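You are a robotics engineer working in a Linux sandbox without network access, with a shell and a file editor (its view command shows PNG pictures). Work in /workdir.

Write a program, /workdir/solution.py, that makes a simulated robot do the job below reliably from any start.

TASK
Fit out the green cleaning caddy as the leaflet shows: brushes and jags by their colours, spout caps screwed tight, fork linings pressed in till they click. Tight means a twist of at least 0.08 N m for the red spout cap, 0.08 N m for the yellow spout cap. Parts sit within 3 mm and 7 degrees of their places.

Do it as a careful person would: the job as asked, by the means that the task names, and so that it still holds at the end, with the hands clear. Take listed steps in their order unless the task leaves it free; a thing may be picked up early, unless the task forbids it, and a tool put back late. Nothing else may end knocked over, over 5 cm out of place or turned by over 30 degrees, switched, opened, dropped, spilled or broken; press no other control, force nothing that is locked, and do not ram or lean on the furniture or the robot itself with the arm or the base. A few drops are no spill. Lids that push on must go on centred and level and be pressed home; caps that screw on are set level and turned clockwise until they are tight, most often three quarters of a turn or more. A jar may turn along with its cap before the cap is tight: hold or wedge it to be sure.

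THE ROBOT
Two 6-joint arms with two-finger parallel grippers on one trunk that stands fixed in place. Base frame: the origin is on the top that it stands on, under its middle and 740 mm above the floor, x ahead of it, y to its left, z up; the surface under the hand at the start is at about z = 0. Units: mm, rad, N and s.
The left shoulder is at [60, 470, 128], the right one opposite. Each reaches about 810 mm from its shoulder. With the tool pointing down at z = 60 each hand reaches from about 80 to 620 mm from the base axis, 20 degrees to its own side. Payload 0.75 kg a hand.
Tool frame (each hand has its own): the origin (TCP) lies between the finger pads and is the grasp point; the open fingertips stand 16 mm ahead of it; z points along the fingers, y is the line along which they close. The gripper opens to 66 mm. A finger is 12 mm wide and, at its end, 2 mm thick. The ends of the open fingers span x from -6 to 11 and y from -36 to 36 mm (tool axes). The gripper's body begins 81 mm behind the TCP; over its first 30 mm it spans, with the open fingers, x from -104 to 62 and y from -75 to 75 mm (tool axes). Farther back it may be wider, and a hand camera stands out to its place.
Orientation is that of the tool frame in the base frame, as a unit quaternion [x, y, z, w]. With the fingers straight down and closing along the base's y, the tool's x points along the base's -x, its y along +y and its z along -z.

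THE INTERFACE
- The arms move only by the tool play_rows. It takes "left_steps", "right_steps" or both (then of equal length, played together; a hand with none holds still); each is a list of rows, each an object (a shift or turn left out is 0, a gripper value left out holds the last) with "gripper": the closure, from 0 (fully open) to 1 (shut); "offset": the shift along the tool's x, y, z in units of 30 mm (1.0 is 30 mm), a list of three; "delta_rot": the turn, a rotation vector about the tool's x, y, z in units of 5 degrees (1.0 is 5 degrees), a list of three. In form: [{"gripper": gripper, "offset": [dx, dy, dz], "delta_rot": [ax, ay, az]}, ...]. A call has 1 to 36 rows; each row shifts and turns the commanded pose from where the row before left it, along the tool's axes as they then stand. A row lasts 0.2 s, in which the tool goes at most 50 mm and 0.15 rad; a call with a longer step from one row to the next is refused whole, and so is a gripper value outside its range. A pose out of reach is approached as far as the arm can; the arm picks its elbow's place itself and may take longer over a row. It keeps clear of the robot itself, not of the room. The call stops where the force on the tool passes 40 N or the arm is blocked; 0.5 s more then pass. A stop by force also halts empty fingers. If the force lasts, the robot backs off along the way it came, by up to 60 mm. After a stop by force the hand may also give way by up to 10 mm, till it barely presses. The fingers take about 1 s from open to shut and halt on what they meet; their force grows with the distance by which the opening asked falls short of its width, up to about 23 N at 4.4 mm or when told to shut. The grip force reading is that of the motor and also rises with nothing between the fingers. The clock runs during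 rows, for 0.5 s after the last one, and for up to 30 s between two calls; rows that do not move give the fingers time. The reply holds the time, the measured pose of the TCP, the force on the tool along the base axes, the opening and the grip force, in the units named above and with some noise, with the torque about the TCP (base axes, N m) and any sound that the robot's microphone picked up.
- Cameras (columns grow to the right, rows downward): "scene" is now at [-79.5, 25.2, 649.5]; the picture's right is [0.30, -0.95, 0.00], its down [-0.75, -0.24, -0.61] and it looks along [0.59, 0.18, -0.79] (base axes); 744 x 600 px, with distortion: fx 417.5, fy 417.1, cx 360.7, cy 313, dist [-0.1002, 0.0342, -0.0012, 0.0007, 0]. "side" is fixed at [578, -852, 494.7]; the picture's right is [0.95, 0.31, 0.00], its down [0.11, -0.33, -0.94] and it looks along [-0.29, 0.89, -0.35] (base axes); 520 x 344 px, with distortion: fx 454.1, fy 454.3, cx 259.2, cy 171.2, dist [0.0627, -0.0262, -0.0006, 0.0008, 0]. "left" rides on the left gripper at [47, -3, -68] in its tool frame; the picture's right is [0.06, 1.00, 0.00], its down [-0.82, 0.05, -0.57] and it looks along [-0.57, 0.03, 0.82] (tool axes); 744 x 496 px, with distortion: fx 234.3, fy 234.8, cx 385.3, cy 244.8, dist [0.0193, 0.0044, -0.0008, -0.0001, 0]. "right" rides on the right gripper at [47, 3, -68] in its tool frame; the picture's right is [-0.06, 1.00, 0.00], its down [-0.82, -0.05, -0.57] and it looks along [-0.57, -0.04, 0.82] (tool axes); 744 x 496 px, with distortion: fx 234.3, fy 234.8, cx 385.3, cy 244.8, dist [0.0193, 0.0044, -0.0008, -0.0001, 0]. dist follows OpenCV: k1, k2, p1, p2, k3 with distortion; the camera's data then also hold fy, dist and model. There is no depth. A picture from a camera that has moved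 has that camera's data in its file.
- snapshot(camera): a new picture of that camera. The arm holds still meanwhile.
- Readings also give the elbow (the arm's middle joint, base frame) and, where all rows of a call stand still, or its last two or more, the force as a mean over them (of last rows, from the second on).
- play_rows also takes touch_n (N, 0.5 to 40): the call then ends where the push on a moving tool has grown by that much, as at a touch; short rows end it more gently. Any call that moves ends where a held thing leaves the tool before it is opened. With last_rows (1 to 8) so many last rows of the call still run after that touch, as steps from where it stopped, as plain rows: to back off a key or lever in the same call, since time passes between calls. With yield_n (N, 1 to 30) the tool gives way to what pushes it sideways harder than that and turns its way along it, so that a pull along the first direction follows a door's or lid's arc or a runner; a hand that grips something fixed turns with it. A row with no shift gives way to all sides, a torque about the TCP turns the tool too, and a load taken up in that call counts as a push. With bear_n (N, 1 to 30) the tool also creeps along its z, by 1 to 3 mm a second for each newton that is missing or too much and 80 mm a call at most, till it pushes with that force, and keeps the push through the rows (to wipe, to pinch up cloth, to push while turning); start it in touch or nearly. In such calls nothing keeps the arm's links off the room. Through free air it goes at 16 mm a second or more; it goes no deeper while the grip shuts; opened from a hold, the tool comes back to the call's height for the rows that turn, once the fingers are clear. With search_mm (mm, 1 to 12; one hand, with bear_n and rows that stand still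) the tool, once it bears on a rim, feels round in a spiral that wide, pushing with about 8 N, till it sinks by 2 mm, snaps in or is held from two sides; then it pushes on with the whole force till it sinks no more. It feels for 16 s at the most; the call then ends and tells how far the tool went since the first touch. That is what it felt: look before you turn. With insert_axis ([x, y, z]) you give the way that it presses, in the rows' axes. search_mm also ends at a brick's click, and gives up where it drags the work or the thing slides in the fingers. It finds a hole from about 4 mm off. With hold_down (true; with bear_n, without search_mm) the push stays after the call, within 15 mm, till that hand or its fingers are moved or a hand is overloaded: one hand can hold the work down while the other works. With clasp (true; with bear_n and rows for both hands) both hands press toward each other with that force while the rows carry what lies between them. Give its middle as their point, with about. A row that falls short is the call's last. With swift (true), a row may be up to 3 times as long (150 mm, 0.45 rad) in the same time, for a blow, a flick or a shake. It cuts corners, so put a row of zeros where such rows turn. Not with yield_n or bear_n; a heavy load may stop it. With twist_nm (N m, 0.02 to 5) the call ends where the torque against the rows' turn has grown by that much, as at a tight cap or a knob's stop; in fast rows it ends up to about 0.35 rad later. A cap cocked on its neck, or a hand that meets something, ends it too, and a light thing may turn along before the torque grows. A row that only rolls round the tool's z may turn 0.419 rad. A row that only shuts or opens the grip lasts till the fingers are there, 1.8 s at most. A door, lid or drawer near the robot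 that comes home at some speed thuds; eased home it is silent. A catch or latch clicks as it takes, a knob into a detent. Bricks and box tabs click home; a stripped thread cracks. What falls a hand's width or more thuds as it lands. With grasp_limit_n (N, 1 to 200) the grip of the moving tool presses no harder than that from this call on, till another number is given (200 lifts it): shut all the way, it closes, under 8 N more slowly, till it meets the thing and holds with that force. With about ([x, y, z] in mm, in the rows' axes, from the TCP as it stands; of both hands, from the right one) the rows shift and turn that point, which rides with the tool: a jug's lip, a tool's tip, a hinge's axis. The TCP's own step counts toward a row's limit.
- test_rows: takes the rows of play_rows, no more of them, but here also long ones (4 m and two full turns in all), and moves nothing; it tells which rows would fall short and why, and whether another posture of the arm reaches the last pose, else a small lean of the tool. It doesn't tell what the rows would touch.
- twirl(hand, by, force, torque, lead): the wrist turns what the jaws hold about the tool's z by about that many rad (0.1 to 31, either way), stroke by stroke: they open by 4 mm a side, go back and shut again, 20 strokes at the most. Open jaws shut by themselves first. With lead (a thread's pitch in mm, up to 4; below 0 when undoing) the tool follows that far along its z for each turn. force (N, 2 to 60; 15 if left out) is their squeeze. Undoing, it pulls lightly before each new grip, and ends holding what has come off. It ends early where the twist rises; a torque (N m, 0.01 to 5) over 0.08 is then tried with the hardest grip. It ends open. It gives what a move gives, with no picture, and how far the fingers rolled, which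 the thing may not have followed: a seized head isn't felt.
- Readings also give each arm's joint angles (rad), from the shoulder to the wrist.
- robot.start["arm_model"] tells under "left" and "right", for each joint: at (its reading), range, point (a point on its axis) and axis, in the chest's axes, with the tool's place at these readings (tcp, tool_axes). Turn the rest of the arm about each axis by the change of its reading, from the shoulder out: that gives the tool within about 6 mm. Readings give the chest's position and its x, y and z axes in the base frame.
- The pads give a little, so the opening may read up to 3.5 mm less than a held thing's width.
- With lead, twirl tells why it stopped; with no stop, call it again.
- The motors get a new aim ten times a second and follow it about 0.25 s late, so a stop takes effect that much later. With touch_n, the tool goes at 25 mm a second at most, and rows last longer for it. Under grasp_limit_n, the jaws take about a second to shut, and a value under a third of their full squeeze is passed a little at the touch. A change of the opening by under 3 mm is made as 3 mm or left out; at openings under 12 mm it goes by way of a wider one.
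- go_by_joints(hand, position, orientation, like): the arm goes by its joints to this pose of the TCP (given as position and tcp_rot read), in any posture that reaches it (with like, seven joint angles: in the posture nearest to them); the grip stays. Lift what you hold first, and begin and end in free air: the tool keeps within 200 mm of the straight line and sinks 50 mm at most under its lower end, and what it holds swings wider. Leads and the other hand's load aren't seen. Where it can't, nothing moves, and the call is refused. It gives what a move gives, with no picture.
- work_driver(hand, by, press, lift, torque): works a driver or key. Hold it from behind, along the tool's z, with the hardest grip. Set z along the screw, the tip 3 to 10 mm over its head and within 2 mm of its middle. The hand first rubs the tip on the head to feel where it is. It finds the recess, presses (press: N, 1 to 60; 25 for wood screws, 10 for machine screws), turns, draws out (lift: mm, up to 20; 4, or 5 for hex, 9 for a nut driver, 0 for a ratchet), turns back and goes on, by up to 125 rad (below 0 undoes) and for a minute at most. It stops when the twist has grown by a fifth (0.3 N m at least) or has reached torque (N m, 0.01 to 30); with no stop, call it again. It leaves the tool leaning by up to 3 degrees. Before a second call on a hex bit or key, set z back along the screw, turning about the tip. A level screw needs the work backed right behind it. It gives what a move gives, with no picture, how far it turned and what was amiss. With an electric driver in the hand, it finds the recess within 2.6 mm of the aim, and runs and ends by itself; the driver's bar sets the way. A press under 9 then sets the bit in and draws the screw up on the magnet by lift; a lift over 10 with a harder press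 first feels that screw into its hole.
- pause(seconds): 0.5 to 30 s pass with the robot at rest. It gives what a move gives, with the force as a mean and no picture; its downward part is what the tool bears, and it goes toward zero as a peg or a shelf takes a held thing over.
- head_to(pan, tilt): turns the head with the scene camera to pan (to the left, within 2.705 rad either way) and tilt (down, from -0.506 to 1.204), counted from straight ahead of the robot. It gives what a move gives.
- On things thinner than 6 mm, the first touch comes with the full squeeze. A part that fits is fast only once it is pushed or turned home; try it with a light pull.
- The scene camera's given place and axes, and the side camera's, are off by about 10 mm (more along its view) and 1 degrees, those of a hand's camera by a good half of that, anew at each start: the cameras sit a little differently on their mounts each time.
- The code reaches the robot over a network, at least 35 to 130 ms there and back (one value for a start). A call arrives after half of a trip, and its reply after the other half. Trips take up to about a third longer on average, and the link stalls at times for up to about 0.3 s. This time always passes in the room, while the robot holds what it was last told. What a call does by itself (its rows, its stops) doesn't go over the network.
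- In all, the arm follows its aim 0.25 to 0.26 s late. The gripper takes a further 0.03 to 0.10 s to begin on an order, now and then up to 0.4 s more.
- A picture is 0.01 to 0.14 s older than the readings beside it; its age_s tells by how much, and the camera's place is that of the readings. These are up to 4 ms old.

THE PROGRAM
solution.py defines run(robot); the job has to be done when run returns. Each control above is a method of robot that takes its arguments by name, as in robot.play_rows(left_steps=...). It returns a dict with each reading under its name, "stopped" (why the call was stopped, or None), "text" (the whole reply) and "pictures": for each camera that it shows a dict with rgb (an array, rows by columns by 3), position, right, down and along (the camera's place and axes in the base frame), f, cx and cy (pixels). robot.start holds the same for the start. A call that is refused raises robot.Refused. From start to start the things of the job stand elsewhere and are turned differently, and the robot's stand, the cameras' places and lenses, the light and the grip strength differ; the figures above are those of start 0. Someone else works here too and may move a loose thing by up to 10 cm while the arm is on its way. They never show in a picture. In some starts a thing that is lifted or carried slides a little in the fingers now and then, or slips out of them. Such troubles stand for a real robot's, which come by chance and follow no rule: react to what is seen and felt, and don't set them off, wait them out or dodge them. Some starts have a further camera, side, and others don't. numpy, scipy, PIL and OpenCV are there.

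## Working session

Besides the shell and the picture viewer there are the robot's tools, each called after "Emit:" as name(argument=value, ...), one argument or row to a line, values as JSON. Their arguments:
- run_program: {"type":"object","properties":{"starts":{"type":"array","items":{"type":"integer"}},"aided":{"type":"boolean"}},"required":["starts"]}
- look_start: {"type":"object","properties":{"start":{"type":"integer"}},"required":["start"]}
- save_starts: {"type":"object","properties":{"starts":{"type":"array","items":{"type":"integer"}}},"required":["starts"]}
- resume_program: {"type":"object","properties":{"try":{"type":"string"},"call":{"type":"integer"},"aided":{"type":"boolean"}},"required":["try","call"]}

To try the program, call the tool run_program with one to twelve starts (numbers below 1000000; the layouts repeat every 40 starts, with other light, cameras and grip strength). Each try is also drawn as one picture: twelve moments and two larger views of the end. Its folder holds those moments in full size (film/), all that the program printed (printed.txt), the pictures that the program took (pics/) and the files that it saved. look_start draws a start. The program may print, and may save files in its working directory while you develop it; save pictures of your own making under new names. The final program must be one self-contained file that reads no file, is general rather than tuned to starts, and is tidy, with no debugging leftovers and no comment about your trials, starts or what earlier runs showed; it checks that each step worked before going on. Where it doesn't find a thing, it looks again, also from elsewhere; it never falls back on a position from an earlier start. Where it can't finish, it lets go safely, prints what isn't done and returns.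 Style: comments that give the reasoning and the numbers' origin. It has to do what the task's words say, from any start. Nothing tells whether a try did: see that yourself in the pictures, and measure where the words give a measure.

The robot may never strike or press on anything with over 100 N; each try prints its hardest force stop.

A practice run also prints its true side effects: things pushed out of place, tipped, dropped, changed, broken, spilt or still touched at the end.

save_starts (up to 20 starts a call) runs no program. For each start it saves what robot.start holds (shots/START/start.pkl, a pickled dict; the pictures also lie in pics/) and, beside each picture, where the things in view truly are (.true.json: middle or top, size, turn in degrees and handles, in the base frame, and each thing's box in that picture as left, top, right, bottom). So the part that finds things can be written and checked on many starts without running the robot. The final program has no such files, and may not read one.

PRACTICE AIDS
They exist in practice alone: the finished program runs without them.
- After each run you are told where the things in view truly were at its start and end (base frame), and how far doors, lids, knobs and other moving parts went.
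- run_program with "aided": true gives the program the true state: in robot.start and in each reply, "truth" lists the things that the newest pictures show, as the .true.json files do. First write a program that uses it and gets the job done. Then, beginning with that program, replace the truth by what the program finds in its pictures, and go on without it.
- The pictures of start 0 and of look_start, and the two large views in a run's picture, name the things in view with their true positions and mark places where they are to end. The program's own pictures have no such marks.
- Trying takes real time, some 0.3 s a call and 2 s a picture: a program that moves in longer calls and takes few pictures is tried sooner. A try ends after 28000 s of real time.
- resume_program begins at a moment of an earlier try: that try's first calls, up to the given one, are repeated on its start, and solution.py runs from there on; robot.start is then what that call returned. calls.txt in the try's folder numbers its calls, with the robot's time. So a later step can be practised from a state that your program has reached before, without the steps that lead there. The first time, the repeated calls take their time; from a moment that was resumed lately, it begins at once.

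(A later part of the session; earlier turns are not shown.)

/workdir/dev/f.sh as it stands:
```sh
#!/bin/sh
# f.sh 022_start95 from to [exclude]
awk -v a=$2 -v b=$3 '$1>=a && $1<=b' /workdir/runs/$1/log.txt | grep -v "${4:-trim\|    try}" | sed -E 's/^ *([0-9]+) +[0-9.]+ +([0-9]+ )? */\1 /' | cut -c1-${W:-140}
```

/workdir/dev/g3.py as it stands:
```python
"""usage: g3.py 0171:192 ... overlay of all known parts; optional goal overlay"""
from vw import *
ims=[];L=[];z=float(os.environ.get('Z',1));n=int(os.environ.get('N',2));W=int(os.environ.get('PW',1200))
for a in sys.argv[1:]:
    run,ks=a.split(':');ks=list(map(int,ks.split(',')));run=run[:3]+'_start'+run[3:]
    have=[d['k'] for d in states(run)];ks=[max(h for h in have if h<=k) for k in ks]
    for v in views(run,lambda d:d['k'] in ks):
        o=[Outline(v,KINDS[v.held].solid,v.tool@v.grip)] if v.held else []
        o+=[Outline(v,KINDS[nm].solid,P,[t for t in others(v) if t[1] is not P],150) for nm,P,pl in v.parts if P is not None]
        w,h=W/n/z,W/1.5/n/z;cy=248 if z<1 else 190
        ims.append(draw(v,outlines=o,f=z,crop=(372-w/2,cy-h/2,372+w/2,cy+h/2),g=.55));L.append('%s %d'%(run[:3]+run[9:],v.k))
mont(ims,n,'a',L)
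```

View /workdir/runs/031_start150/film.png

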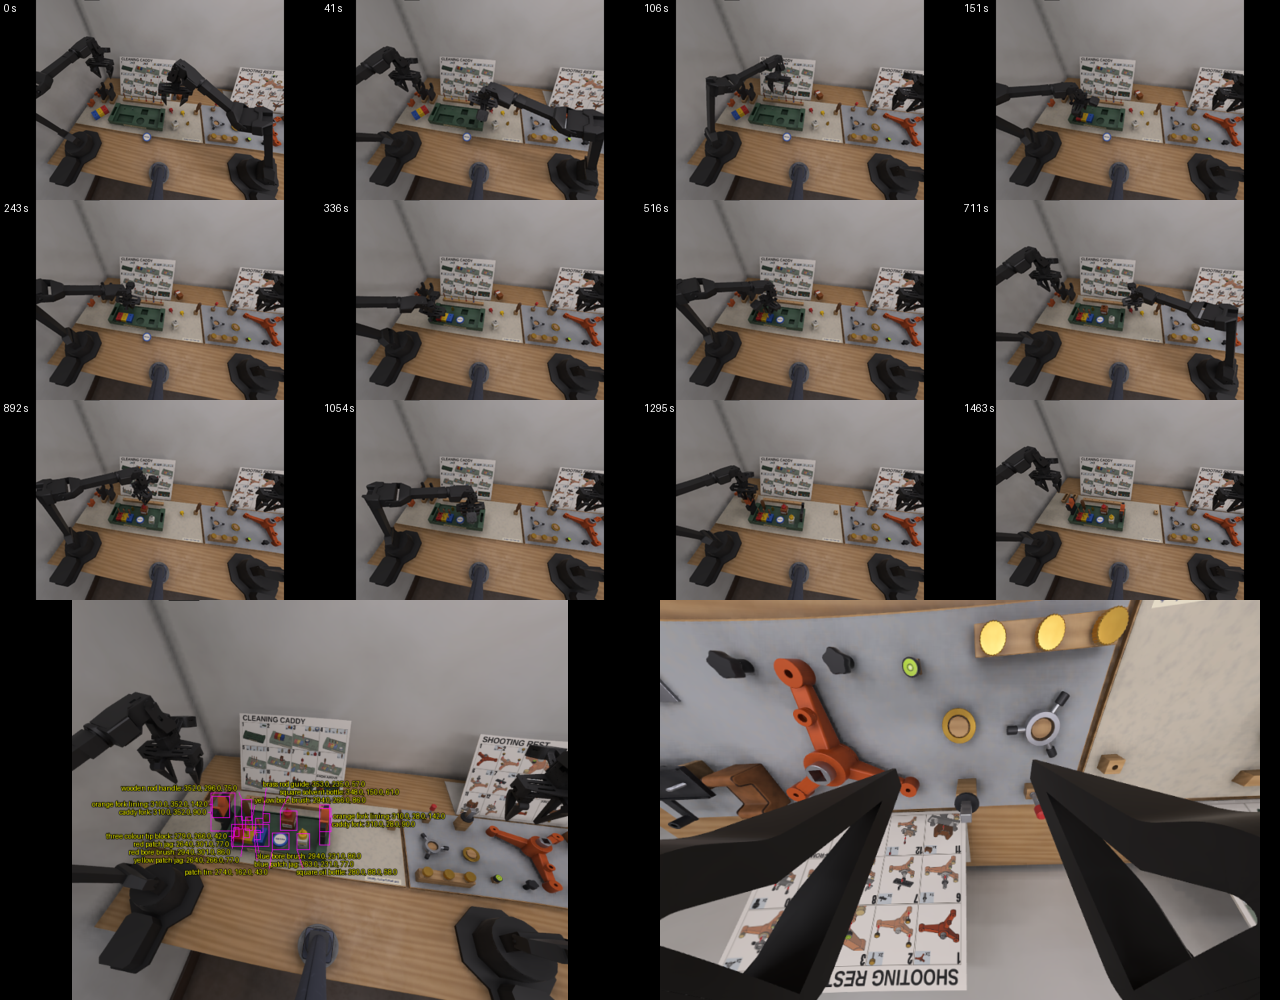

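```bash
cd /workdir/dev; grep -B4 "did not get round" ../runs/031_*/log.txt ../runs/028_start13[26]/log.txt | grep "pick\|at part" | cut -c9-170; echo; W=150 ./f.sh 031_start153 66 135 'trim\|    try\|feel\|together'; echo;  W=150 ./f.sh 031_start154 505 560 'trim\|    try\|together'; grep -l "641  900.0 STOP" ../runs/031*/log.txt
```

```text
031_start144/log.txt- 223  304.1    43 pick red jag left 2.8 (457.8,49.7,50.9 t15.3 a-35 y-35.8) (0, 0, 20) 23.0 skew0
031_start144/log.txt- 228  310.5    43   at part [-3.2 -0.5 -3.7 | 0.2 -0.8 0.1]
031_start147/log.txt- 467  595.4    56 pick oil bottle left -0.2 (439.3,-1.8,72.9 t14.6 a-49 y-49.2) (0, 0, 49.724999999999994) 56.0 skew0
031_start147/log.txt- 472  601.2    56   at part [-3.6 0.4 -3.1 | 0.0 -0.8 0.0]
031_start148/log.txt-  77  108.4    21 pick tip block left 15.2 (167.1,597.4,49.0 t5.5 a-74 y-56.6) (0, 0, 32) 66.0 skew10
031_start148/log.txt-  82  114.2    22   at part [0.1 -0.0 -5.3 | 0.0 -0.2 0.4]
031_start148/log.txt-  86  117.4    22 pick tip block left 17.2 (167.1,597.5,49.1 t5.4 a-75 y-56.6) (0, 0, 32) 66.0 skew10
031_start148/log.txt-  91  123.3    22   at part [-0.4 -1.5 -7.1 | 0.2 -0.3 -0.1]
031_start152/log.txt- 148  200.7    32 pick brass guide left 2.6 (282.3,-133.7,33.5 t27.9 a-101 y-101.4) (0, 0, 11) 41.6 skew0
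031_start152/log.txt- 153  206.8    32   at part [-2.5 2.9 -1.7 | -0.5 -0.6 0.1]
028_start132/log.txt- 111  150.1    25 pick brass guide left 1.4 (203.4,-70.3,33.4 t13.2 a-109 y-109.5) (0, 0, 11) 41.6 skew0
028_start132/log.txt- 116  155.4    25   at part [-2.6 1.5 -2.8 | -0.2 -0.3 0.1]
028_start136/log.txt- 411  517.9    52 pick solvent bottle right 7.2 (614.1,-199.3,33.8 t12.6 a-4 y-0.7) (0, 0, 54.224999999999994) 66.0 skew0
028_start136/log.txt- 415  523.6    52   at part [-3.1 1.7 -2.1 | -0.4 -0.6 -0.0]

74 survey 18 (2.3,-0.6,0.0 t0.0 a0 y0.0)
74 detect fork 0.86 (444.9,524.4,85.0 t0.1 a155 y0.1) err -0.1,-0.6,-0.0 t0
74 detect fork 0.83 (444.5,594.4,85.0 t0.3 a-23 y-0.4) err -0.5,-0.6,-0.0 t0
74 detect rod handle 0.89 (409.1,-103.9,71.1 t0.3 a168 y1.5) err -0.9,1.1,0.1 t0
74 detect red brush 0.76 (455.0,261.8,56.0 t0.2 a-107 y-8.2) err 0.0,-0.2,0.0 t0
74 detect blue brush 0.79 (455.0,206.0,56.0 t0.5 a165 y3.8) err -0.0,-0.0,-0.0 t0
74 detect yellow brush 0.84 (454.7,430.1,56.0 t0.2 a91 y-3.3) err -0.3,0.1,0.0 t0
74 detect yellow jag 0.84 (454.3,316.8,47.0 t0.4 a159 y8.9) err -0.7,-1.2,-0.0 t0
74 detect blue jag 0.88 (455.3,373.2,47.0 t0.5 a121 y-1.6) err 0.3,-0.8,0.0 t0
74 detect red jag 0.77 (454.8,149.6,47.0 t0.3 a34 y-4.3) err -0.2,-0.4,0.0 t0
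74 detect solvent bottle 0.78 (127.7,186.4,22.8 t88.9 a-179 y-179.3) err -1.3,-1.6,0.8 t90
74 detect fork lining 0.88 (339.4,662.3,24.2 t89.6 a-40 y-174.6) err -0.6,0.3,-0.8 t90
74 detect fork lining 0.89 (454.8,679.7,33.0 t0.6 a-90 y-0.2) err -0.2,-0.3,-1.0 t0
74 detect tip block 0.97 (264.6,541.3,31.5 t0.5 a-112 y-89.5) err 0.6,0.3,-0.5 t0
74 detect red cap 0.84 (414.2,120.1,25.2 t89.7 a-96 y-96.8)
74 detect yellow cap 0.90 (333.9,-39.1,25.6 t89.6 a149 y150.0)
74 detect patch tin 0.94 (220.8,-98.4,25.5 t2.9 a-108 y-1.4) lean err -0.2,-0.4,-1.5 t0
74 detect brass guide 0.87 (549.3,15.2,15.1 t0.4 a55 y1.2) err 1.3,2.2,0.1 t0
74 detect oil bottle 0.83 (463.5,-101.1,51.8 t1.1 a-71 y53.8) err 0.5,-0.1,-0.2 t0
74 ===== tip block
74 pick tip block left 1.8 (265.6,541.6,53.5 t0.5 a67 y0.5) (0, 0, 32) 66.0 skew0
77 confirm tip block 0.99 (264.2,541.1,31.7 t0.3 a-18 y-89.5) err 0.2,0.1,-0.3 t0
77 pick tip block left 0.8 (265.4,541.5,53.2 t0.3 a66 y0.5) (0, 0, 32) 66.0 skew0
82 at part [-0.4 -0.0 -0.2 | 0.0 -0.1 -0.1]
83 confirm tip block 0.90 (263.8,541.5,32.0 t0.2 a-44 y-89.6) err -0.2,0.5,-0.0 t0
83 shifted [0.4 0.3 -0.4 | -0.0 0.1 0.0]
84 shut 55.7 of 56.0 [-0.2 0.5 -0.5 | 0.4 0.2 0.1]
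86 carry True (275.9,365.4,22.0 t0.0 a0 y-0.0) (275.9,368.6,63.5 t0.4 a89 y90.0)
88 STOP play_rows stopped in row 5 (left hand): the held thing left the tool; the commanded pose is now the measured one
88 SETBACK the tip block slipped out of the fingers
92 detect tip block 0.99 (265.2,540.9,31.3 t0.1 a2 y-87.3) err 0.2,-0.1,-0.7 t0
92 pick tip block left 1.8 (266.2,541.5,53.3 t0.1 a-177 y2.6) (0, 0, 32) 66.0 skew0
95 confirm tip block 0.99 (265.1,540.9,31.8 t0.3 a15 y-87.3) err 0.1,-0.1,-0.2 t0
95 pick tip block left 0.8 (266.3,541.5,53.8 t0.3 a-163 y2.7) (0, 0, 32) 66.0 skew0
100 at part [0.4 -0.5 -0.2 | 0.2 0.1 -0.2]
101 confirm tip block 0.91 (264.8,541.2,31.6 t0.2 a-4 y-87.3) err -0.2,0.2,-0.4 t0
101 shifted [0.3 0.3 0.5 | -0.1 -0.1 -0.0]
103 shut 55.7 of 56.0 [0.2 0.2 0.1 | -0.1 -0.1 -0.2]
105 carry True (275.9,365.4,22.0 t0.0 a0 y-0.0) (275.9,368.8,64.1 t0.1 a-90 y90.0)
107 STOP play_rows stopped in row 5 (left hand): the held thing left the tool; the commanded pose is now the measured one
107 SETBACK the tip block slipped out of the fingers
111 detect tip block 0.98 (266.8,541.1,31.6 t0.4 a-20 y-87.3) err -0.2,0.1,-0.4 t0
111 pick tip block left 1.7 (268.0,541.6,53.6 t0.4 a159 y2.7) (0, 0, 32) 66.0 skew0
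114 confirm tip block 0.99 (267.0,541.0,31.9 t0.3 a-7 y-87.5) err -0.0,-0.0,-0.1 t0
114 pick tip block left 0.7 (268.1,541.5,53.8 t0.3 a174 y2.5) (0, 0, 32) 66.0 skew0
119 at part [-0.3 -0.2 1.1 | 0.2 0.0 -0.0]
120 confirm tip block 0.89 (266.2,541.1,31.7 t0.2 a-23 y-87.6) err -0.8,0.1,-0.3 t0
120 shifted [0.7 0.1 0.3 | -0.1 0.0 0.1]
122 shut 55.7 of 56.0 [-0.5 1.0 0.9 | 0.3 -0.0 -0.1]
124 carry True (275.9,365.4,22.0 t0.0 a0 y-0.0) (275.9,369.2,64.9 t0.3 a89 y90.0)
127 grip 0.96 0.95 [-0.4 0.1 0.4 | -0.1 -0.4 -0.1] [-0.4 0.1 0.5 | -0.2 -0.5 -0.1]

505 confirm red cap 0.99 (277.7,16.3,25.8 t89.2 a15 y15.7)
505 pick red cap left 1.5 (271.5,14.7,32.6 t28.7 a-161 y14.7) (0, 0, 10) 48.7 skew0
510 at part [0.6 0.1 -0.8 | 0.1 -0.1 0.2]
511 confirm red cap 0.88 (277.4,15.7,25.9 t90.0 a15 y15.8)
511 shifted [0.0 -0.4 0.4 | 0.1 0.4 -0.1]
513 shut 25.9 of 26.7 [-0.3 -0.5 0.1 | 0.1 -0.3 0.1]
515 carry True (348.0,247.7,96.8 t0.0 a0 y-135.9) (353.4,253.0,114.5 t60.3 a-135 y-135.9)
518 loose 0.76 222 [ 0.58 -4.18 -0.32] [ 0.23  0.2  -0.08]
518 grip 0.86 0.87 [-0.4 -0.1 -0.3 | 0.1 -0.9 -0.1] [-0.5 -0.1 -0.3 | 0.3 -1.2 0.0]
518 host 0.73 233 [-0.16  0.23  0.13] [ 0.6  -0.75 -0.29]
520 feel r0.0 level 7.4 [ 1.15 -0.27  7.58] [ 0.3 -0.1  2.1]
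521 feel r0.0 level 5.7 [-0.11  0.01  5.89] [ 0.3 -0.3  0.4]
522 feel r0.0 level 2.4 [ 0.1  -0.14  1.56] [0.6 0.3 1.4]
523 feel r0.0 level 0.1 [ 0.56 -0.15 -0.  ] [0.1 0.3 1.9]
524 feel r0.0 level -1.8 [-0.16 -0.23 -0.65] [ 0.2 -0.1  3.2]
525 feel r1.0 level -2.1 [-0.66  0.39 -0.64] [ 4.8 -0.8  1.6]
525 down True [-0.7 0.4 -0.6 | -0.3 -0.2 -0.0] [ 4.8 -0.8  1.6]
527 released [0.1 0.2 0.0 | -0.0 0.1 -0.0]
530 loose 0.81 223 [-0.99 -7.39 -1.92] [-0.09  0.13  0.05]
530 inspect 0.67 [2.4 4.9 0.2 | 1.6 0.5 10.6] (349.2,253.6,117.1 t2.2 a-88 y-124.4)
530 inspect 0.92 [1.7 6.0 1.4 | -3.6 3.0 -6.6] (349.2,256.5,118.3 t3.8 a52 y-141.5)
530 confirm red cap 0.93 (349.4,256.7,118.3 t3.5 a52 y-137.9)
530 SETBACK the red cap does not sit in its place
530 final solvent bottle 0 0.00 none
535 final solvent bottle 1 0.82 (348.5,252.0,59.7 t2.4 a79 y90.2) err 0.5,2.0,-1.3 t0
541 inspect 0.89 [1.1 0.4 -0.7 | -0.6 0.7 7.6] (347.9,249.8,116.2 t0.0 a-104 y97.3)
541 host 0.77 102 [ 0.67  0.29 -0.22] [-0.34  0.12  0.33]
544 twirl 4.99 3 [1.9 -1.8 -3.1 | 0.6 0.6 -105.8] [0.02, 0.07, 0.0] 40.9 
549 twirl 4.99 3 [3.0 -1.8 0.9 | 0.3 0.0 -105.8] [0.04, 0.06, 0.01] 41.3 
553 STOP twirl the twist at the wrist rose to the torque asked for
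553 twirl 2.55 4 [-0.3 1.0 -3.2 | -0.5 -0.2 12.0] [0.02, 0.01, -0.01] 41.3 
558 inspect 0.69 [-2.5 1.8 3.8 | -0.7 0.5 9.7] (345.1,252.0,120.5 t0.3 a109 y99.8)
558 inspect 0.85 [0.1 0.4 -4.3 | -0.7 0.0 -8.5] (347.5,250.7,112.4 t0.8 a137 y81.5)
558 host 0.70 110 [ 0.19  0.11 -0.24] [-0.29 -0.15  0.12]
558 ===== yellow cap
558 pick yellow cap right 6.5 (331.8,-92.6,35.6 t0.2 a-54 y28.9) (0, 0, 10) 48.7 skew0
../runs/031_start149/log.txt
```

```bash
cd /workdir/dev; W=190 ./f.sh 031_start149 622 670 'trim\|    try\|together';  W=150 ./f.sh 031_start153 760 900 'trim\|    try\|together\|feel'; W=150 ./f.sh 031_start148 74 135 'trim\|    try\|together\|feel\|detect'
```

```text
624 twirl 4.99 3 [0.7 -0.8 -1.1 | -0.5 0.6 -105.5] [0.08, 0.02, -0.03] 41.4 
630 STOP twirl the twist at the wrist rose to the torque asked for
630 twirl 2.72 4 [0.4 1.0 -0.4 | -0.2 0.1 11.4] [0.03, 0.02, -0.04] 41.4 
635 inspect 0.51 [0.6 0.0 -0.4 | 1.2 -1.1 -5.6] (281.8,186.1,111.0 t1.7 a-124 y-4.9)
635 inspect 0.56 [0.4 0.6 2.3 | 6.1 0.9 -11.3] (282.1,184.9,113.5 t6.5 a-85 y-10.8)
635 confirm yellow cap 0.64 (272.9,193.0,120.8 t1.6 a-53 y-8.8)
635 straighten [-8.71  6.63  9.51]
641 STOP play_rows stopped in row 1 (left hand): the held thing left the tool; the commanded pose is now the measured one
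649 ===== rod handle
649 pick rod handle left 1.5 (407.7,-99.3,94.2 t45.0 a-76 y-76.6) (0, 0, 69) 46.0 skew0
653 confirm rod handle 0.93 (411.6,-108.2,71.1 t0.6 a76 y-3.7) err 1.6,-3.2,0.1 t0
653 pick rod handle left 0.5 (408.3,-100.8,94.4 t45.4 a-75 y-75.5) (0, 0, 69) 46.0 skew0
658 at part [-0.6 1.2 0.1 | 0.1 -0.1 -0.0]
659 confirm rod handle 0.83 (410.7,-105.0,71.5 t1.6 a95 y6.5) err 0.7,0.0,0.5 t0
659 shifted [0.4 0.0 -1.0 | 0.0 0.1 -0.0]
662 shut 22.3 of 24.0 [-0.0 0.2 -0.9 | -0.0 -0.1 0.1]
664 carry True (352.4,395.8,20.0 t0.0 a0 y104.8) (353.7,390.9,97.3 t45.1 a104 y104.8)
668 grip 0.84 0.84 [-0.2 0.1 0.3 | -0.4 -0.1 0.5] [-0.2 0.1 0.4 | -0.2 -0.1 0.7]
760 confirm fork 0.78 (444.6,595.1,84.8 t0.1 a-74 y-0.0) err -0.4,0.1,-0.2 t0
760 shifted [-0.7 0.2 0.0 | 0.0 -0.3 -0.0]
762 shut 15.4 of 16.0 [0.2 0.3 0.2 | 0.1 0.2 0.0]
764 carry True (307.8,128.4,20.1 t0.0 a0 y-0.0) (311.3,128.4,120.3 t0.2 a179 y-0.0)
767 grip 0.63 0.91 [-0.1 0.2 -0.6 | -0.2 -0.2 0.1] [-1.1 -0.0 7.7 | -0.1 -1.2 -0.2]
781 down False [-0.5 1.1 38.7 | -0.6 -0.6 0.4] [-1.4  2.7  2.6]
784 grip 0.85 0.84 [0.9 0.0 -0.6 | 0.3 2.0 0.1] [1.0 -0.0 -0.7 | 0.3 2.2 0.0]
800 down False [0.6 1.0 38.4 | -0.6 -0.7 0.4] [-0.3  3.5  3.1]
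803 grip 0.78 0.80 [2.1 -0.1 -0.7 | 0.3 3.0 -0.2] [1.7 0.0 0.0 | 0.5 1.6 0.3]
821 down False [1.8 -0.1 35.0 | -0.9 -0.9 0.2] [0.4 3.4 4.1]
824 grip 0.66 0.84 [0.3 -0.2 -1.1 | 0.7 -0.0 -0.4] [-1.1 0.4 2.9 | -0.7 12.5 0.4]
853 down False [-4.7 -1.9 29.5 | -0.7 -0.2 -0.7] [-0.8 -3.7  4.6]
855 SETBACK the right fork does not go in
858 grip 0.47 0.49 [-0.9 -0.1 -0.5 | -0.3 -1.8 0.3] [0.9 -0.1 -2.0 | -0.5 -1.2 0.2]
864 released [0.1 -0.1 -0.0 | 0.0 0.0 0.0]
867 confirm fork 0.81 (308.1,554.6,81.4 t0.4 a-19 y0.6) err -0.9,0.6,-0.6 t0
867 pick fork left 1.1 (309.3,555.0,111.3 t0.4 a160 y0.6) (0, 0, 90) 38.0 skew0
871 confirm fork 0.88 (309.0,554.7,80.9 t0.2 a-56 y0.6) err -0.0,0.7,-1.1 t0
871 pick fork left 0.1 (310.0,555.0,111.0 t0.2 a118 y0.5) (0, 0, 90) 38.0 skew0
876 at part [-0.6 0.2 -0.4 | 0.1 0.0 -0.0]
877 confirm fork 0.77 (309.1,554.8,81.9 t0.5 a-145 y0.5) err 0.1,0.8,-0.1 t0
877 shifted [0.2 -0.0 -0.6 | -0.0 -0.4 0.0]
878 shut 15.4 of 16.0 [-0.1 -0.0 -1.3 | -0.1 0.3 0.0]
880 carry True (307.8,128.4,20.1 t0.0 a0 y-0.0) (311.3,128.4,118.8 t0.3 a179 y-0.0)
883 grip 0.96 0.94 [-0.3 0.0 0.8 | -0.0 0.0 -0.0] [-0.3 0.0 0.6 | -0.0 0.1 -0.0]
74 survey 21 (-0.1,-1.1,0.0 t0.0 a0 y-0.2)
74 ===== tip block
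74 pick tip block left 16.4 (167.3,597.4,48.4 t5.6 a-74 y-56.6) (0, 0, 32) 66.0 skew10
77 confirm tip block 0.94 (169.8,597.4,27.2 t9.8 a-177 y-146.6) lean err -0.2,0.4,-0.8 t10
77 pick tip block left 15.2 (167.1,597.4,49.0 t5.5 a-74 y-56.6) (0, 0, 32) 66.0 skew10
82 at part [0.1 -0.0 -5.3 | 0.0 -0.2 0.4]
84 SETBACK the fingers did not get round the tip block
84 pick tip block left 18.2 (167.1,597.4,49.0 t5.5 a-74 y-56.6) (0, 0, 32) 66.0 skew10
86 confirm tip block 0.94 (169.8,597.5,27.2 t9.8 a-177 y-146.6) lean err -0.2,0.5,-0.8 t10
86 pick tip block left 17.2 (167.1,597.5,49.1 t5.4 a-75 y-56.6) (0, 0, 32) 66.0 skew10
91 at part [-0.4 -1.5 -7.1 | 0.2 -0.3 -0.1]
93 SETBACK the fingers did not get round the tip block
93 pick tip block left 20.2 (167.1,597.5,49.1 t5.4 a-75 y-56.6) (0, 0, 32) 66.0 skew10
95 confirm tip block 0.94 (169.7,597.3,27.3 t9.9 a-176 y-146.5) lean err -0.3,0.3,-0.7 t10
95 pick tip block left 19.2 (166.9,597.3,49.3 t5.4 a-73 y-56.6) (0, 0, 32) 66.0 skew10
97 SHORT left hand would fall short: row 9 (row 9: the arm would meet the robot's body; short by 3.0 mm and 0.0 rad; no clear posture reaches the last
100 SETBACK the arm can't go that way
100 pick tip block left 23.1 (150.7,621.7,47.1 t9.8 a134 y126.0) (0, -26, 32) 66.0 skew10
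103 confirm tip block 0.95 (170.5,597.1,27.4 t9.9 a179 y-146.7) lean err 0.5,0.1,-0.6 t10
103 pick tip block left 21.8 (151.3,621.8,46.3 t9.7 a135 y126.0) (0, -26, 32) 66.0 skew10
108 at part [0.8 0.8 -2.4 | -0.1 -0.1 -0.0]
109 confirm tip block 0.84 (170.3,597.3,27.2 t9.7 a-179 y-146.7) lean err 0.3,0.3,-0.8 t10
109 shifted [-0.0 -0.0 -0.6 | -0.1 0.0 0.0]
112 shut 57.8 of 56.0 [2.6 0.4 0.6 | -0.1 -9.3 2.6]
114 carry False (275.0,45.0,12.0 t0.0 a0 y-0.0) (275.0,19.1,55.0 t15.1 a-89 y-90.0)
119 grip 0.49 0.91 [-1.5 0.2 -0.6 | 0.2 -4.6 0.7] [0.8 0.3 -1.0 | 3.4 -11.8 0.9]
125 released [-1.5 -2.1 0.9 | -0.2 -0.3 0.3]
128 confirm tip block 0.92 (279.5,43.3,32.6 t0.4 a17 y0.3) err -0.5,0.3,0.6 t0
128 pick tip block left 1.5 (279.6,42.5,54.6 t0.4 a-162 y-89.5) (0, 0, 32) 66.0 skew0
130 confirm tip block 0.97 (279.7,42.9,31.2 t0.3 a-73 y0.4) err -0.3,-0.1,-0.8 t0
130 pick tip block left 0.5 (279.6,41.9,53.2 t0.4 a76 y-89.4) (0, 0, 32) 66.0 skew0
135 at part [-0.3 -0.3 1.9 | 0.0 -0.2 0.1]
```

```bash
cd /workdir/dev; W=150 ./f.sh 031_start153 767 803 '    try\|together'; W=150 ./f.sh 031_start153 883 915 '    try\|together'; Z=1.6 N=2 PW=1480 python3 g3.py 031149:635,617 031153:767,883
```

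```text
767 trim 0.98 161 [ 0.22 -0.06  0.18] [ 0.03 -0.02 -0.02] 0.03
767 grip 0.63 0.91 [-0.1 0.2 -0.6 | -0.2 -0.2 0.1] [-1.1 -0.0 7.7 | -0.1 -1.2 -0.2]
769 feel r0.0 level 42.1 [-0.43  0.82 40.73] [ 2.5 -2.7 -0.1]
770 feel r0.0 level 38.6 [ 0.31  0.01 39.58] [ 2.9 -2.7  5.3]
771 feel r1.0 level 39.1 [-0.1   0.37 39.72] [ 2.  -2.1 -0.6]
772 feel r1.4 level 37.1 [ 1.86 -1.4  39.27] [ 0.7 -2.2  3.2]
773 feel r1.8 level 36.7 [ 0.77 -0.3  39.39] [ 1.4 -0.6  2.1]
774 feel r2.2 level 35.9 [ 1.2  -0.02 39.28] [ 1.8 -3.7  5.4]
775 feel r2.6 level 36.5 [ 1.52  0.21 39.02] [0.7 0.3 4.8]
776 feel r3.0 level 36.9 [ 2.29 -0.93 38.91] [ 2.9 -3.8  3.3]
777 feel r3.4 level 36.5 [ 1.2   0.61 39.14] [-2.   3.   3.7]
778 feel r3.8 level 36.4 [ 3.   -0.15 38.68] [ 2.  -4.8  3.1]
779 feel r4.2 level 36.0 [ 1.04  0.79 39.13] [-1.1  2.5  3.5]
780 feel r4.6 level 35.8 [ 4.21 -0.66 38.04] [ 1.7 -3.6  3.2]
781 feel r5.0 level 35.4 [-0.45  1.07 38.66] [-1.4  2.7  2.6]
781 down False [-0.5 1.1 38.7 | -0.6 -0.6 0.4] [-1.4  2.7  2.6]
784 trim 0.98 180 [ 0.25 -0.27  0.28] [ 0.03 -0.02 -0.03] 0.02
784 grip 0.85 0.84 [0.9 0.0 -0.6 | 0.3 2.0 0.1] [1.0 -0.0 -0.7 | 0.3 2.2 0.0]
788 feel r0.0 level 42.2 [-0.92  0.64 40.38] [-0.4 -1.4  0.1]
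789 feel r0.0 level 38.7 [-0.43  0.31 39.59] [-1.6  1.8  2.8]
790 feel r1.0 level 38.2 [-0.67  0.63 39.83] [ 0.7 -0.8 -0.8]
791 feel r1.4 level 36.0 [ 1.51 -1.32 39.26] [-0.7  0.6  2.2]
792 feel r1.8 level 35.2 [ 1.19 -0.04 39.36] [-0.2 -0.5  3.6]
793 feel r2.2 level 35.0 [ 1.29 -0.07 38.84] [ 2.7 -3.9  6.5]
794 feel r2.6 level 36.2 [ 0.5  -0.21 39.36] [-1.   3.7  0.3]
795 feel r3.0 level 34.5 [ 2.8  -1.65 38.31] [ 1.7 -2.4 -0.8]
796 feel r3.4 level 32.3 [ 3.14 -0.26 38.26] [-0.7  2.6  7.2]
797 feel r3.8 level 33.8 [ 3.2  -0.18 38.1 ] [ 4.2 -4.7  2.3]
798 feel r4.2 level 33.0 [ 0.22  1.26 38.42] [-1.2  4.   5.8]
799 feel r4.6 level 33.8 [ 2.09 -0.5  37.53] [ 3.2 -4.5  4.4]
800 feel r5.0 level 34.0 [ 0.55  0.98 38.39] [-0.3  3.5  3.1]
800 down False [0.6 1.0 38.4 | -0.6 -0.7 0.4] [-0.3  3.5  3.1]
803 trim 0.96 156 [0.03 0.06 0.18] [ 0.05 -0.   -0.03] 0.02
803 grip 0.78 0.80 [2.1 -0.1 -0.7 | 0.3 3.0 -0.2] [1.7 0.0 0.0 | 0.5 1.6 0.3]
883 trim 0.99 166 [ 0.2  -0.09  0.03] [ 0.02 -0.02 -0.02] 0.00
883 grip 0.96 0.94 [-0.3 0.0 0.8 | -0.0 0.0 -0.0] [-0.3 0.0 0.6 | -0.0 0.1 -0.0]
886 feel r0.0 level 42.6 [ 0.35 -0.72 43.12] [0.1 0.1 0.4]
887 feel r0.0 level 39.3 [ 0.94 -0.6  39.99] [ 0.6 -1.   0.8]
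888 feel r0.0 level 36.5 [ 0.66 -0.31 35.66] [-0.2  0.4  0.9]
889 feel r0.0 level 33.7 [ 0.96 -0.44 33.98] [ 3.3 -3.2  0.3]
890 feel r0.0 level 30.3 [ 0.81 -0.96 31.12] [-2.1  1.2 -0.9]
891 feel r0.0 level 26.8 [ 1.21 -0.7  25.78] [ 0.1 -0.1  0.3]
892 feel r0.0 level 23.5 [ 1.15 -0.57 23.62] [ 1.6 -2.6  0.2]
893 feel r0.0 level 20.1 [ 1.23 -0.8  21.22] [ 2.3 -2.1  0.2]
894 feel r0.0 level 16.7 [ 1.23 -0.32 16.37] [ 0.4 -1.  -0.3]
895 feel r0.0 level 13.2 [ 1.27 -0.3  13.22] [-0.5  0.2  0.6]
896 feel r0.0 level 10.1 [ 1.07 -1.04 11.7 ] [1.  0.5 0.5]
897 feel r0.0 level 7.0 [ 1.23 -0.71  6.21] [ 0.1 -0.3  0.2]
898 feel r0.0 level 3.5 [ 1.27 -1.06  4.25] [ 0.4 -1.6 -0.9]
899 feel r0.0 level 0.0 [ 1.   -0.65 -0.52] [-0.3  0.1  3.8]
900 feel r0.0 level -0.1 [ 1.06 -0.62 -0.43] [ 1.5 -2.7 -0.4]
901 feel r1.0 level -2.1 [ 1.24 -0.84 -0.48] [-0.6  0.8  0.1]
901 down True [1.2 -0.8 -0.5 | -0.4 -0.2 0.1] [-0.6  0.8  0.1]
903 released [-0.1 -0.1 -0.1 | 0.0 -0.0 -0.0]
906 trim 0.95 232 [ 0.4  -0.06  0.12] [-0.02 -0.03  0.02] 0.10
906 inspect 0.91 [4.7 -1.2 -1.3 | -0.3 -1.8 -0.2] (312.5,127.1,88.8 t1.8 a170 y-0.3) err 1.5,0.1,-1.2 t0
906 ===== left lining
906 pick fork lining left 6.5 (342.8,658.1,31.3 t30.4 a139 y-40.3) (0, 0, 21) 66.0 skew0
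910 trim 0.00 0 [0. 0. 0.] [0. 0. 0.] 0.00
910 confirm fork lining 0.95 (339.7,662.4,23.2 t88.8 a-40 y-154.0) err -0.3,0.4,-1.8 t90
910 pick fork lining left 5.7 (343.2,658.1,30.6 t31.1 a139 y-40.3) (0, 0, 21) 66.0 skew0
915 at part [-0.8 -0.5 0.4 | 0.1 -0.2 -0.0]
```

View /workdir/pics/a.png

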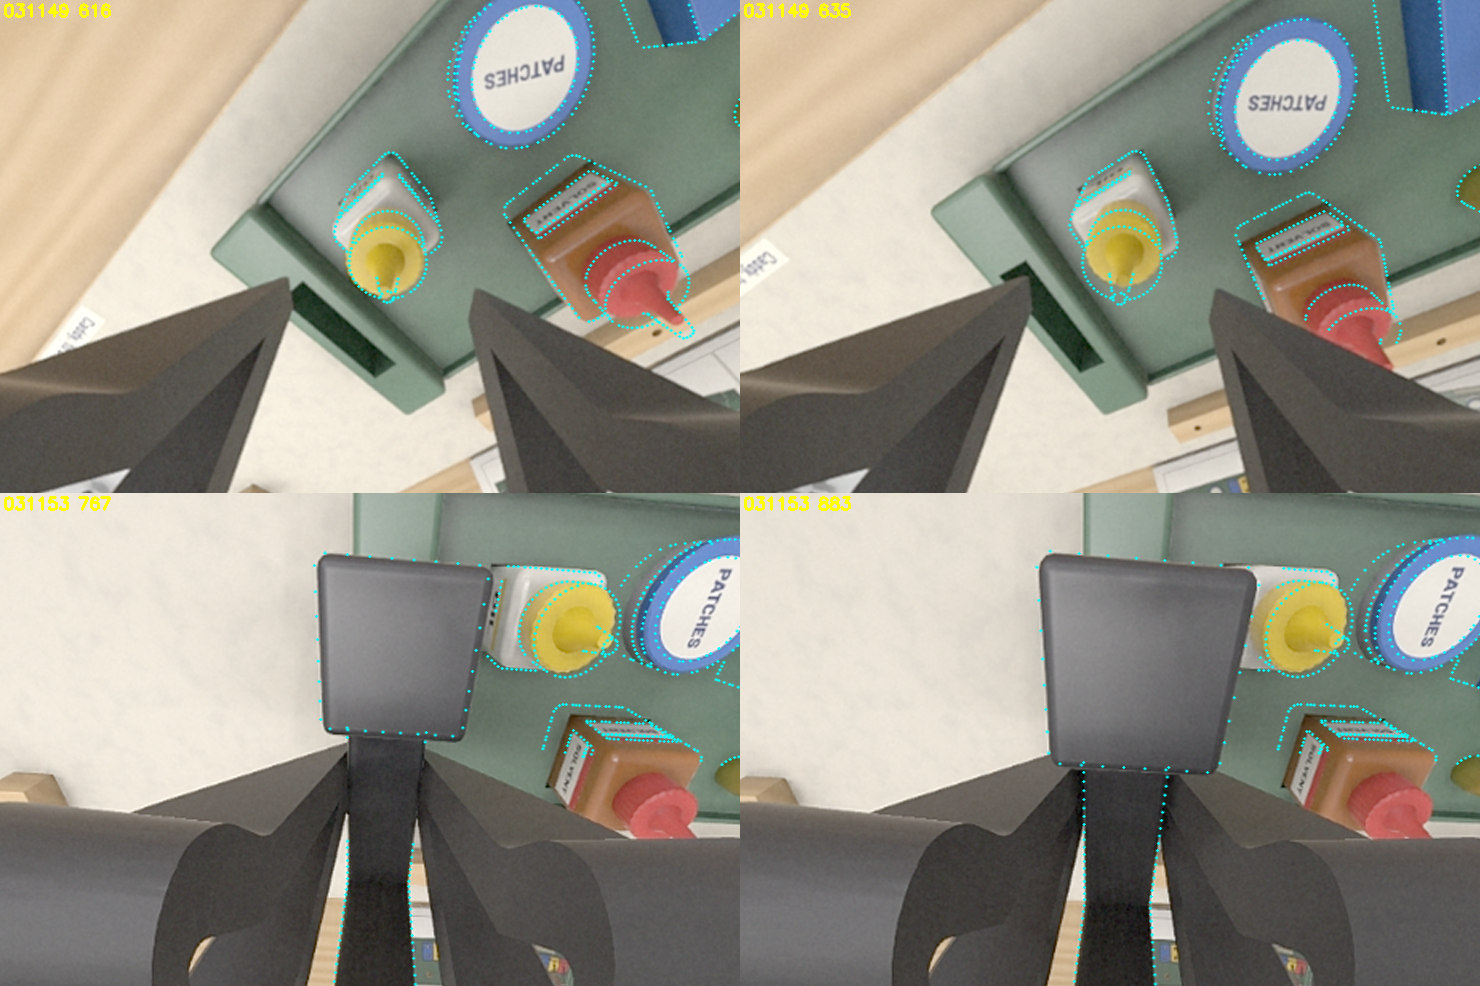

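```bash
cd /workdir; cp -r src dev/src_031; ls src dev; wc -l src/*
```

```text
dev:
__pycache__
a1.txt
a2.txt
build.py
bundle.py
c1.py
c5.py
cache
cache.py
cad2.py
caddy.pkl
caddy.py
cal5.py
cal6.pkl
cal6.py
cal7.py
cols.pkl
cols.py
cols2.py
core.py
d1.py
d1s.sh
d2.py
d3.py
d4.py
d5.py
dump.py
dump2.py
e.py
e1.py
e2.py
e3.py
e4.py
e5.py
e6.py
e7.py
ed.py
ex.py
f.sh
f0.txt
f1.py
f2.py
f3.py
f4.py
final.py
final_025.py
fing.pkl
fing2.py
fing3.py
fingers.py
fr.pkl
fr.py
fr2.py
fr3.py
fr4.py
fr5.py
fx.py
g1.py
g2.py
g3.py
g4.py
g5.py
g6.py
g7.py
hooks.py
i1.py
i2.py
k1.py
k2.py
kin0.py
kin1.pkl
kin1.py
l1.py
l2.py
l3.py
lg.sh
live.py
mont.py
only.json
p1.py
p2.py
p3.py
p4.py
p5.py
p6.py
p6_drop_12400.pkl
p6_drop_12401.pkl
p6_drop_12484.pkl
p6_drop_12991.pkl
p6_drop_13052.pkl
p6_drop_13140.pkl
p6_moved_15417.pkl
p6_moved_15419.pkl
p6_start_13139.pkl
p6a.txt
p6b.txt
p7.py
p8.py
plot.py
probe.py
q1.py
q10.py
q2.py
q3.py
q4.py
q5.py
q6.py
q7.py
q8.py
q9.py
r1.py
r2.py
r3.py
r4.py
r5.py
r6.py
rd.py
rec.py
resume.py
s1.py
s2.py
s2a.pkl
s2b.pkl
s3.py
sb.sh
self2.pkl
shapes.py
shapes2.py
shapes3.py
solution_live.py
src_014
src_016
src_017
src_018
src_020
src_022
src_025
src_031
st.py
t1.py
t2.py
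t2a.txt
t2b.txt
t3.py
tab.py
tests.json
tr.py
tr2.py
tr3.py
tw.py
tw2.py
v26.pkl
v8.py
viz.py
vw.py
x1.py
x1a.py
x2.py
x3.py
x_self.py
xl.py
z1.py

src:
10_geometry.py
20_kinematics.py
30_pictures.py
40_hand.py
45_models.py
47_kinds.py
50_arms.py
55_survey.py
60_world.py
70_planning.py
80_bench.py
90_job.py
   318 src/10_geometry.py
    83 src/20_kinematics.py
   284 src/30_pictures.py
    42 src/40_hand.py
   108 src/45_models.py
   159 src/47_kinds.py
   229 src/50_arms.py
    97 src/55_survey.py
   353 src/60_world.py
   312 src/70_planning.py
   136 src/80_bench.py
   431 src/90_job.py
  2552 total
```

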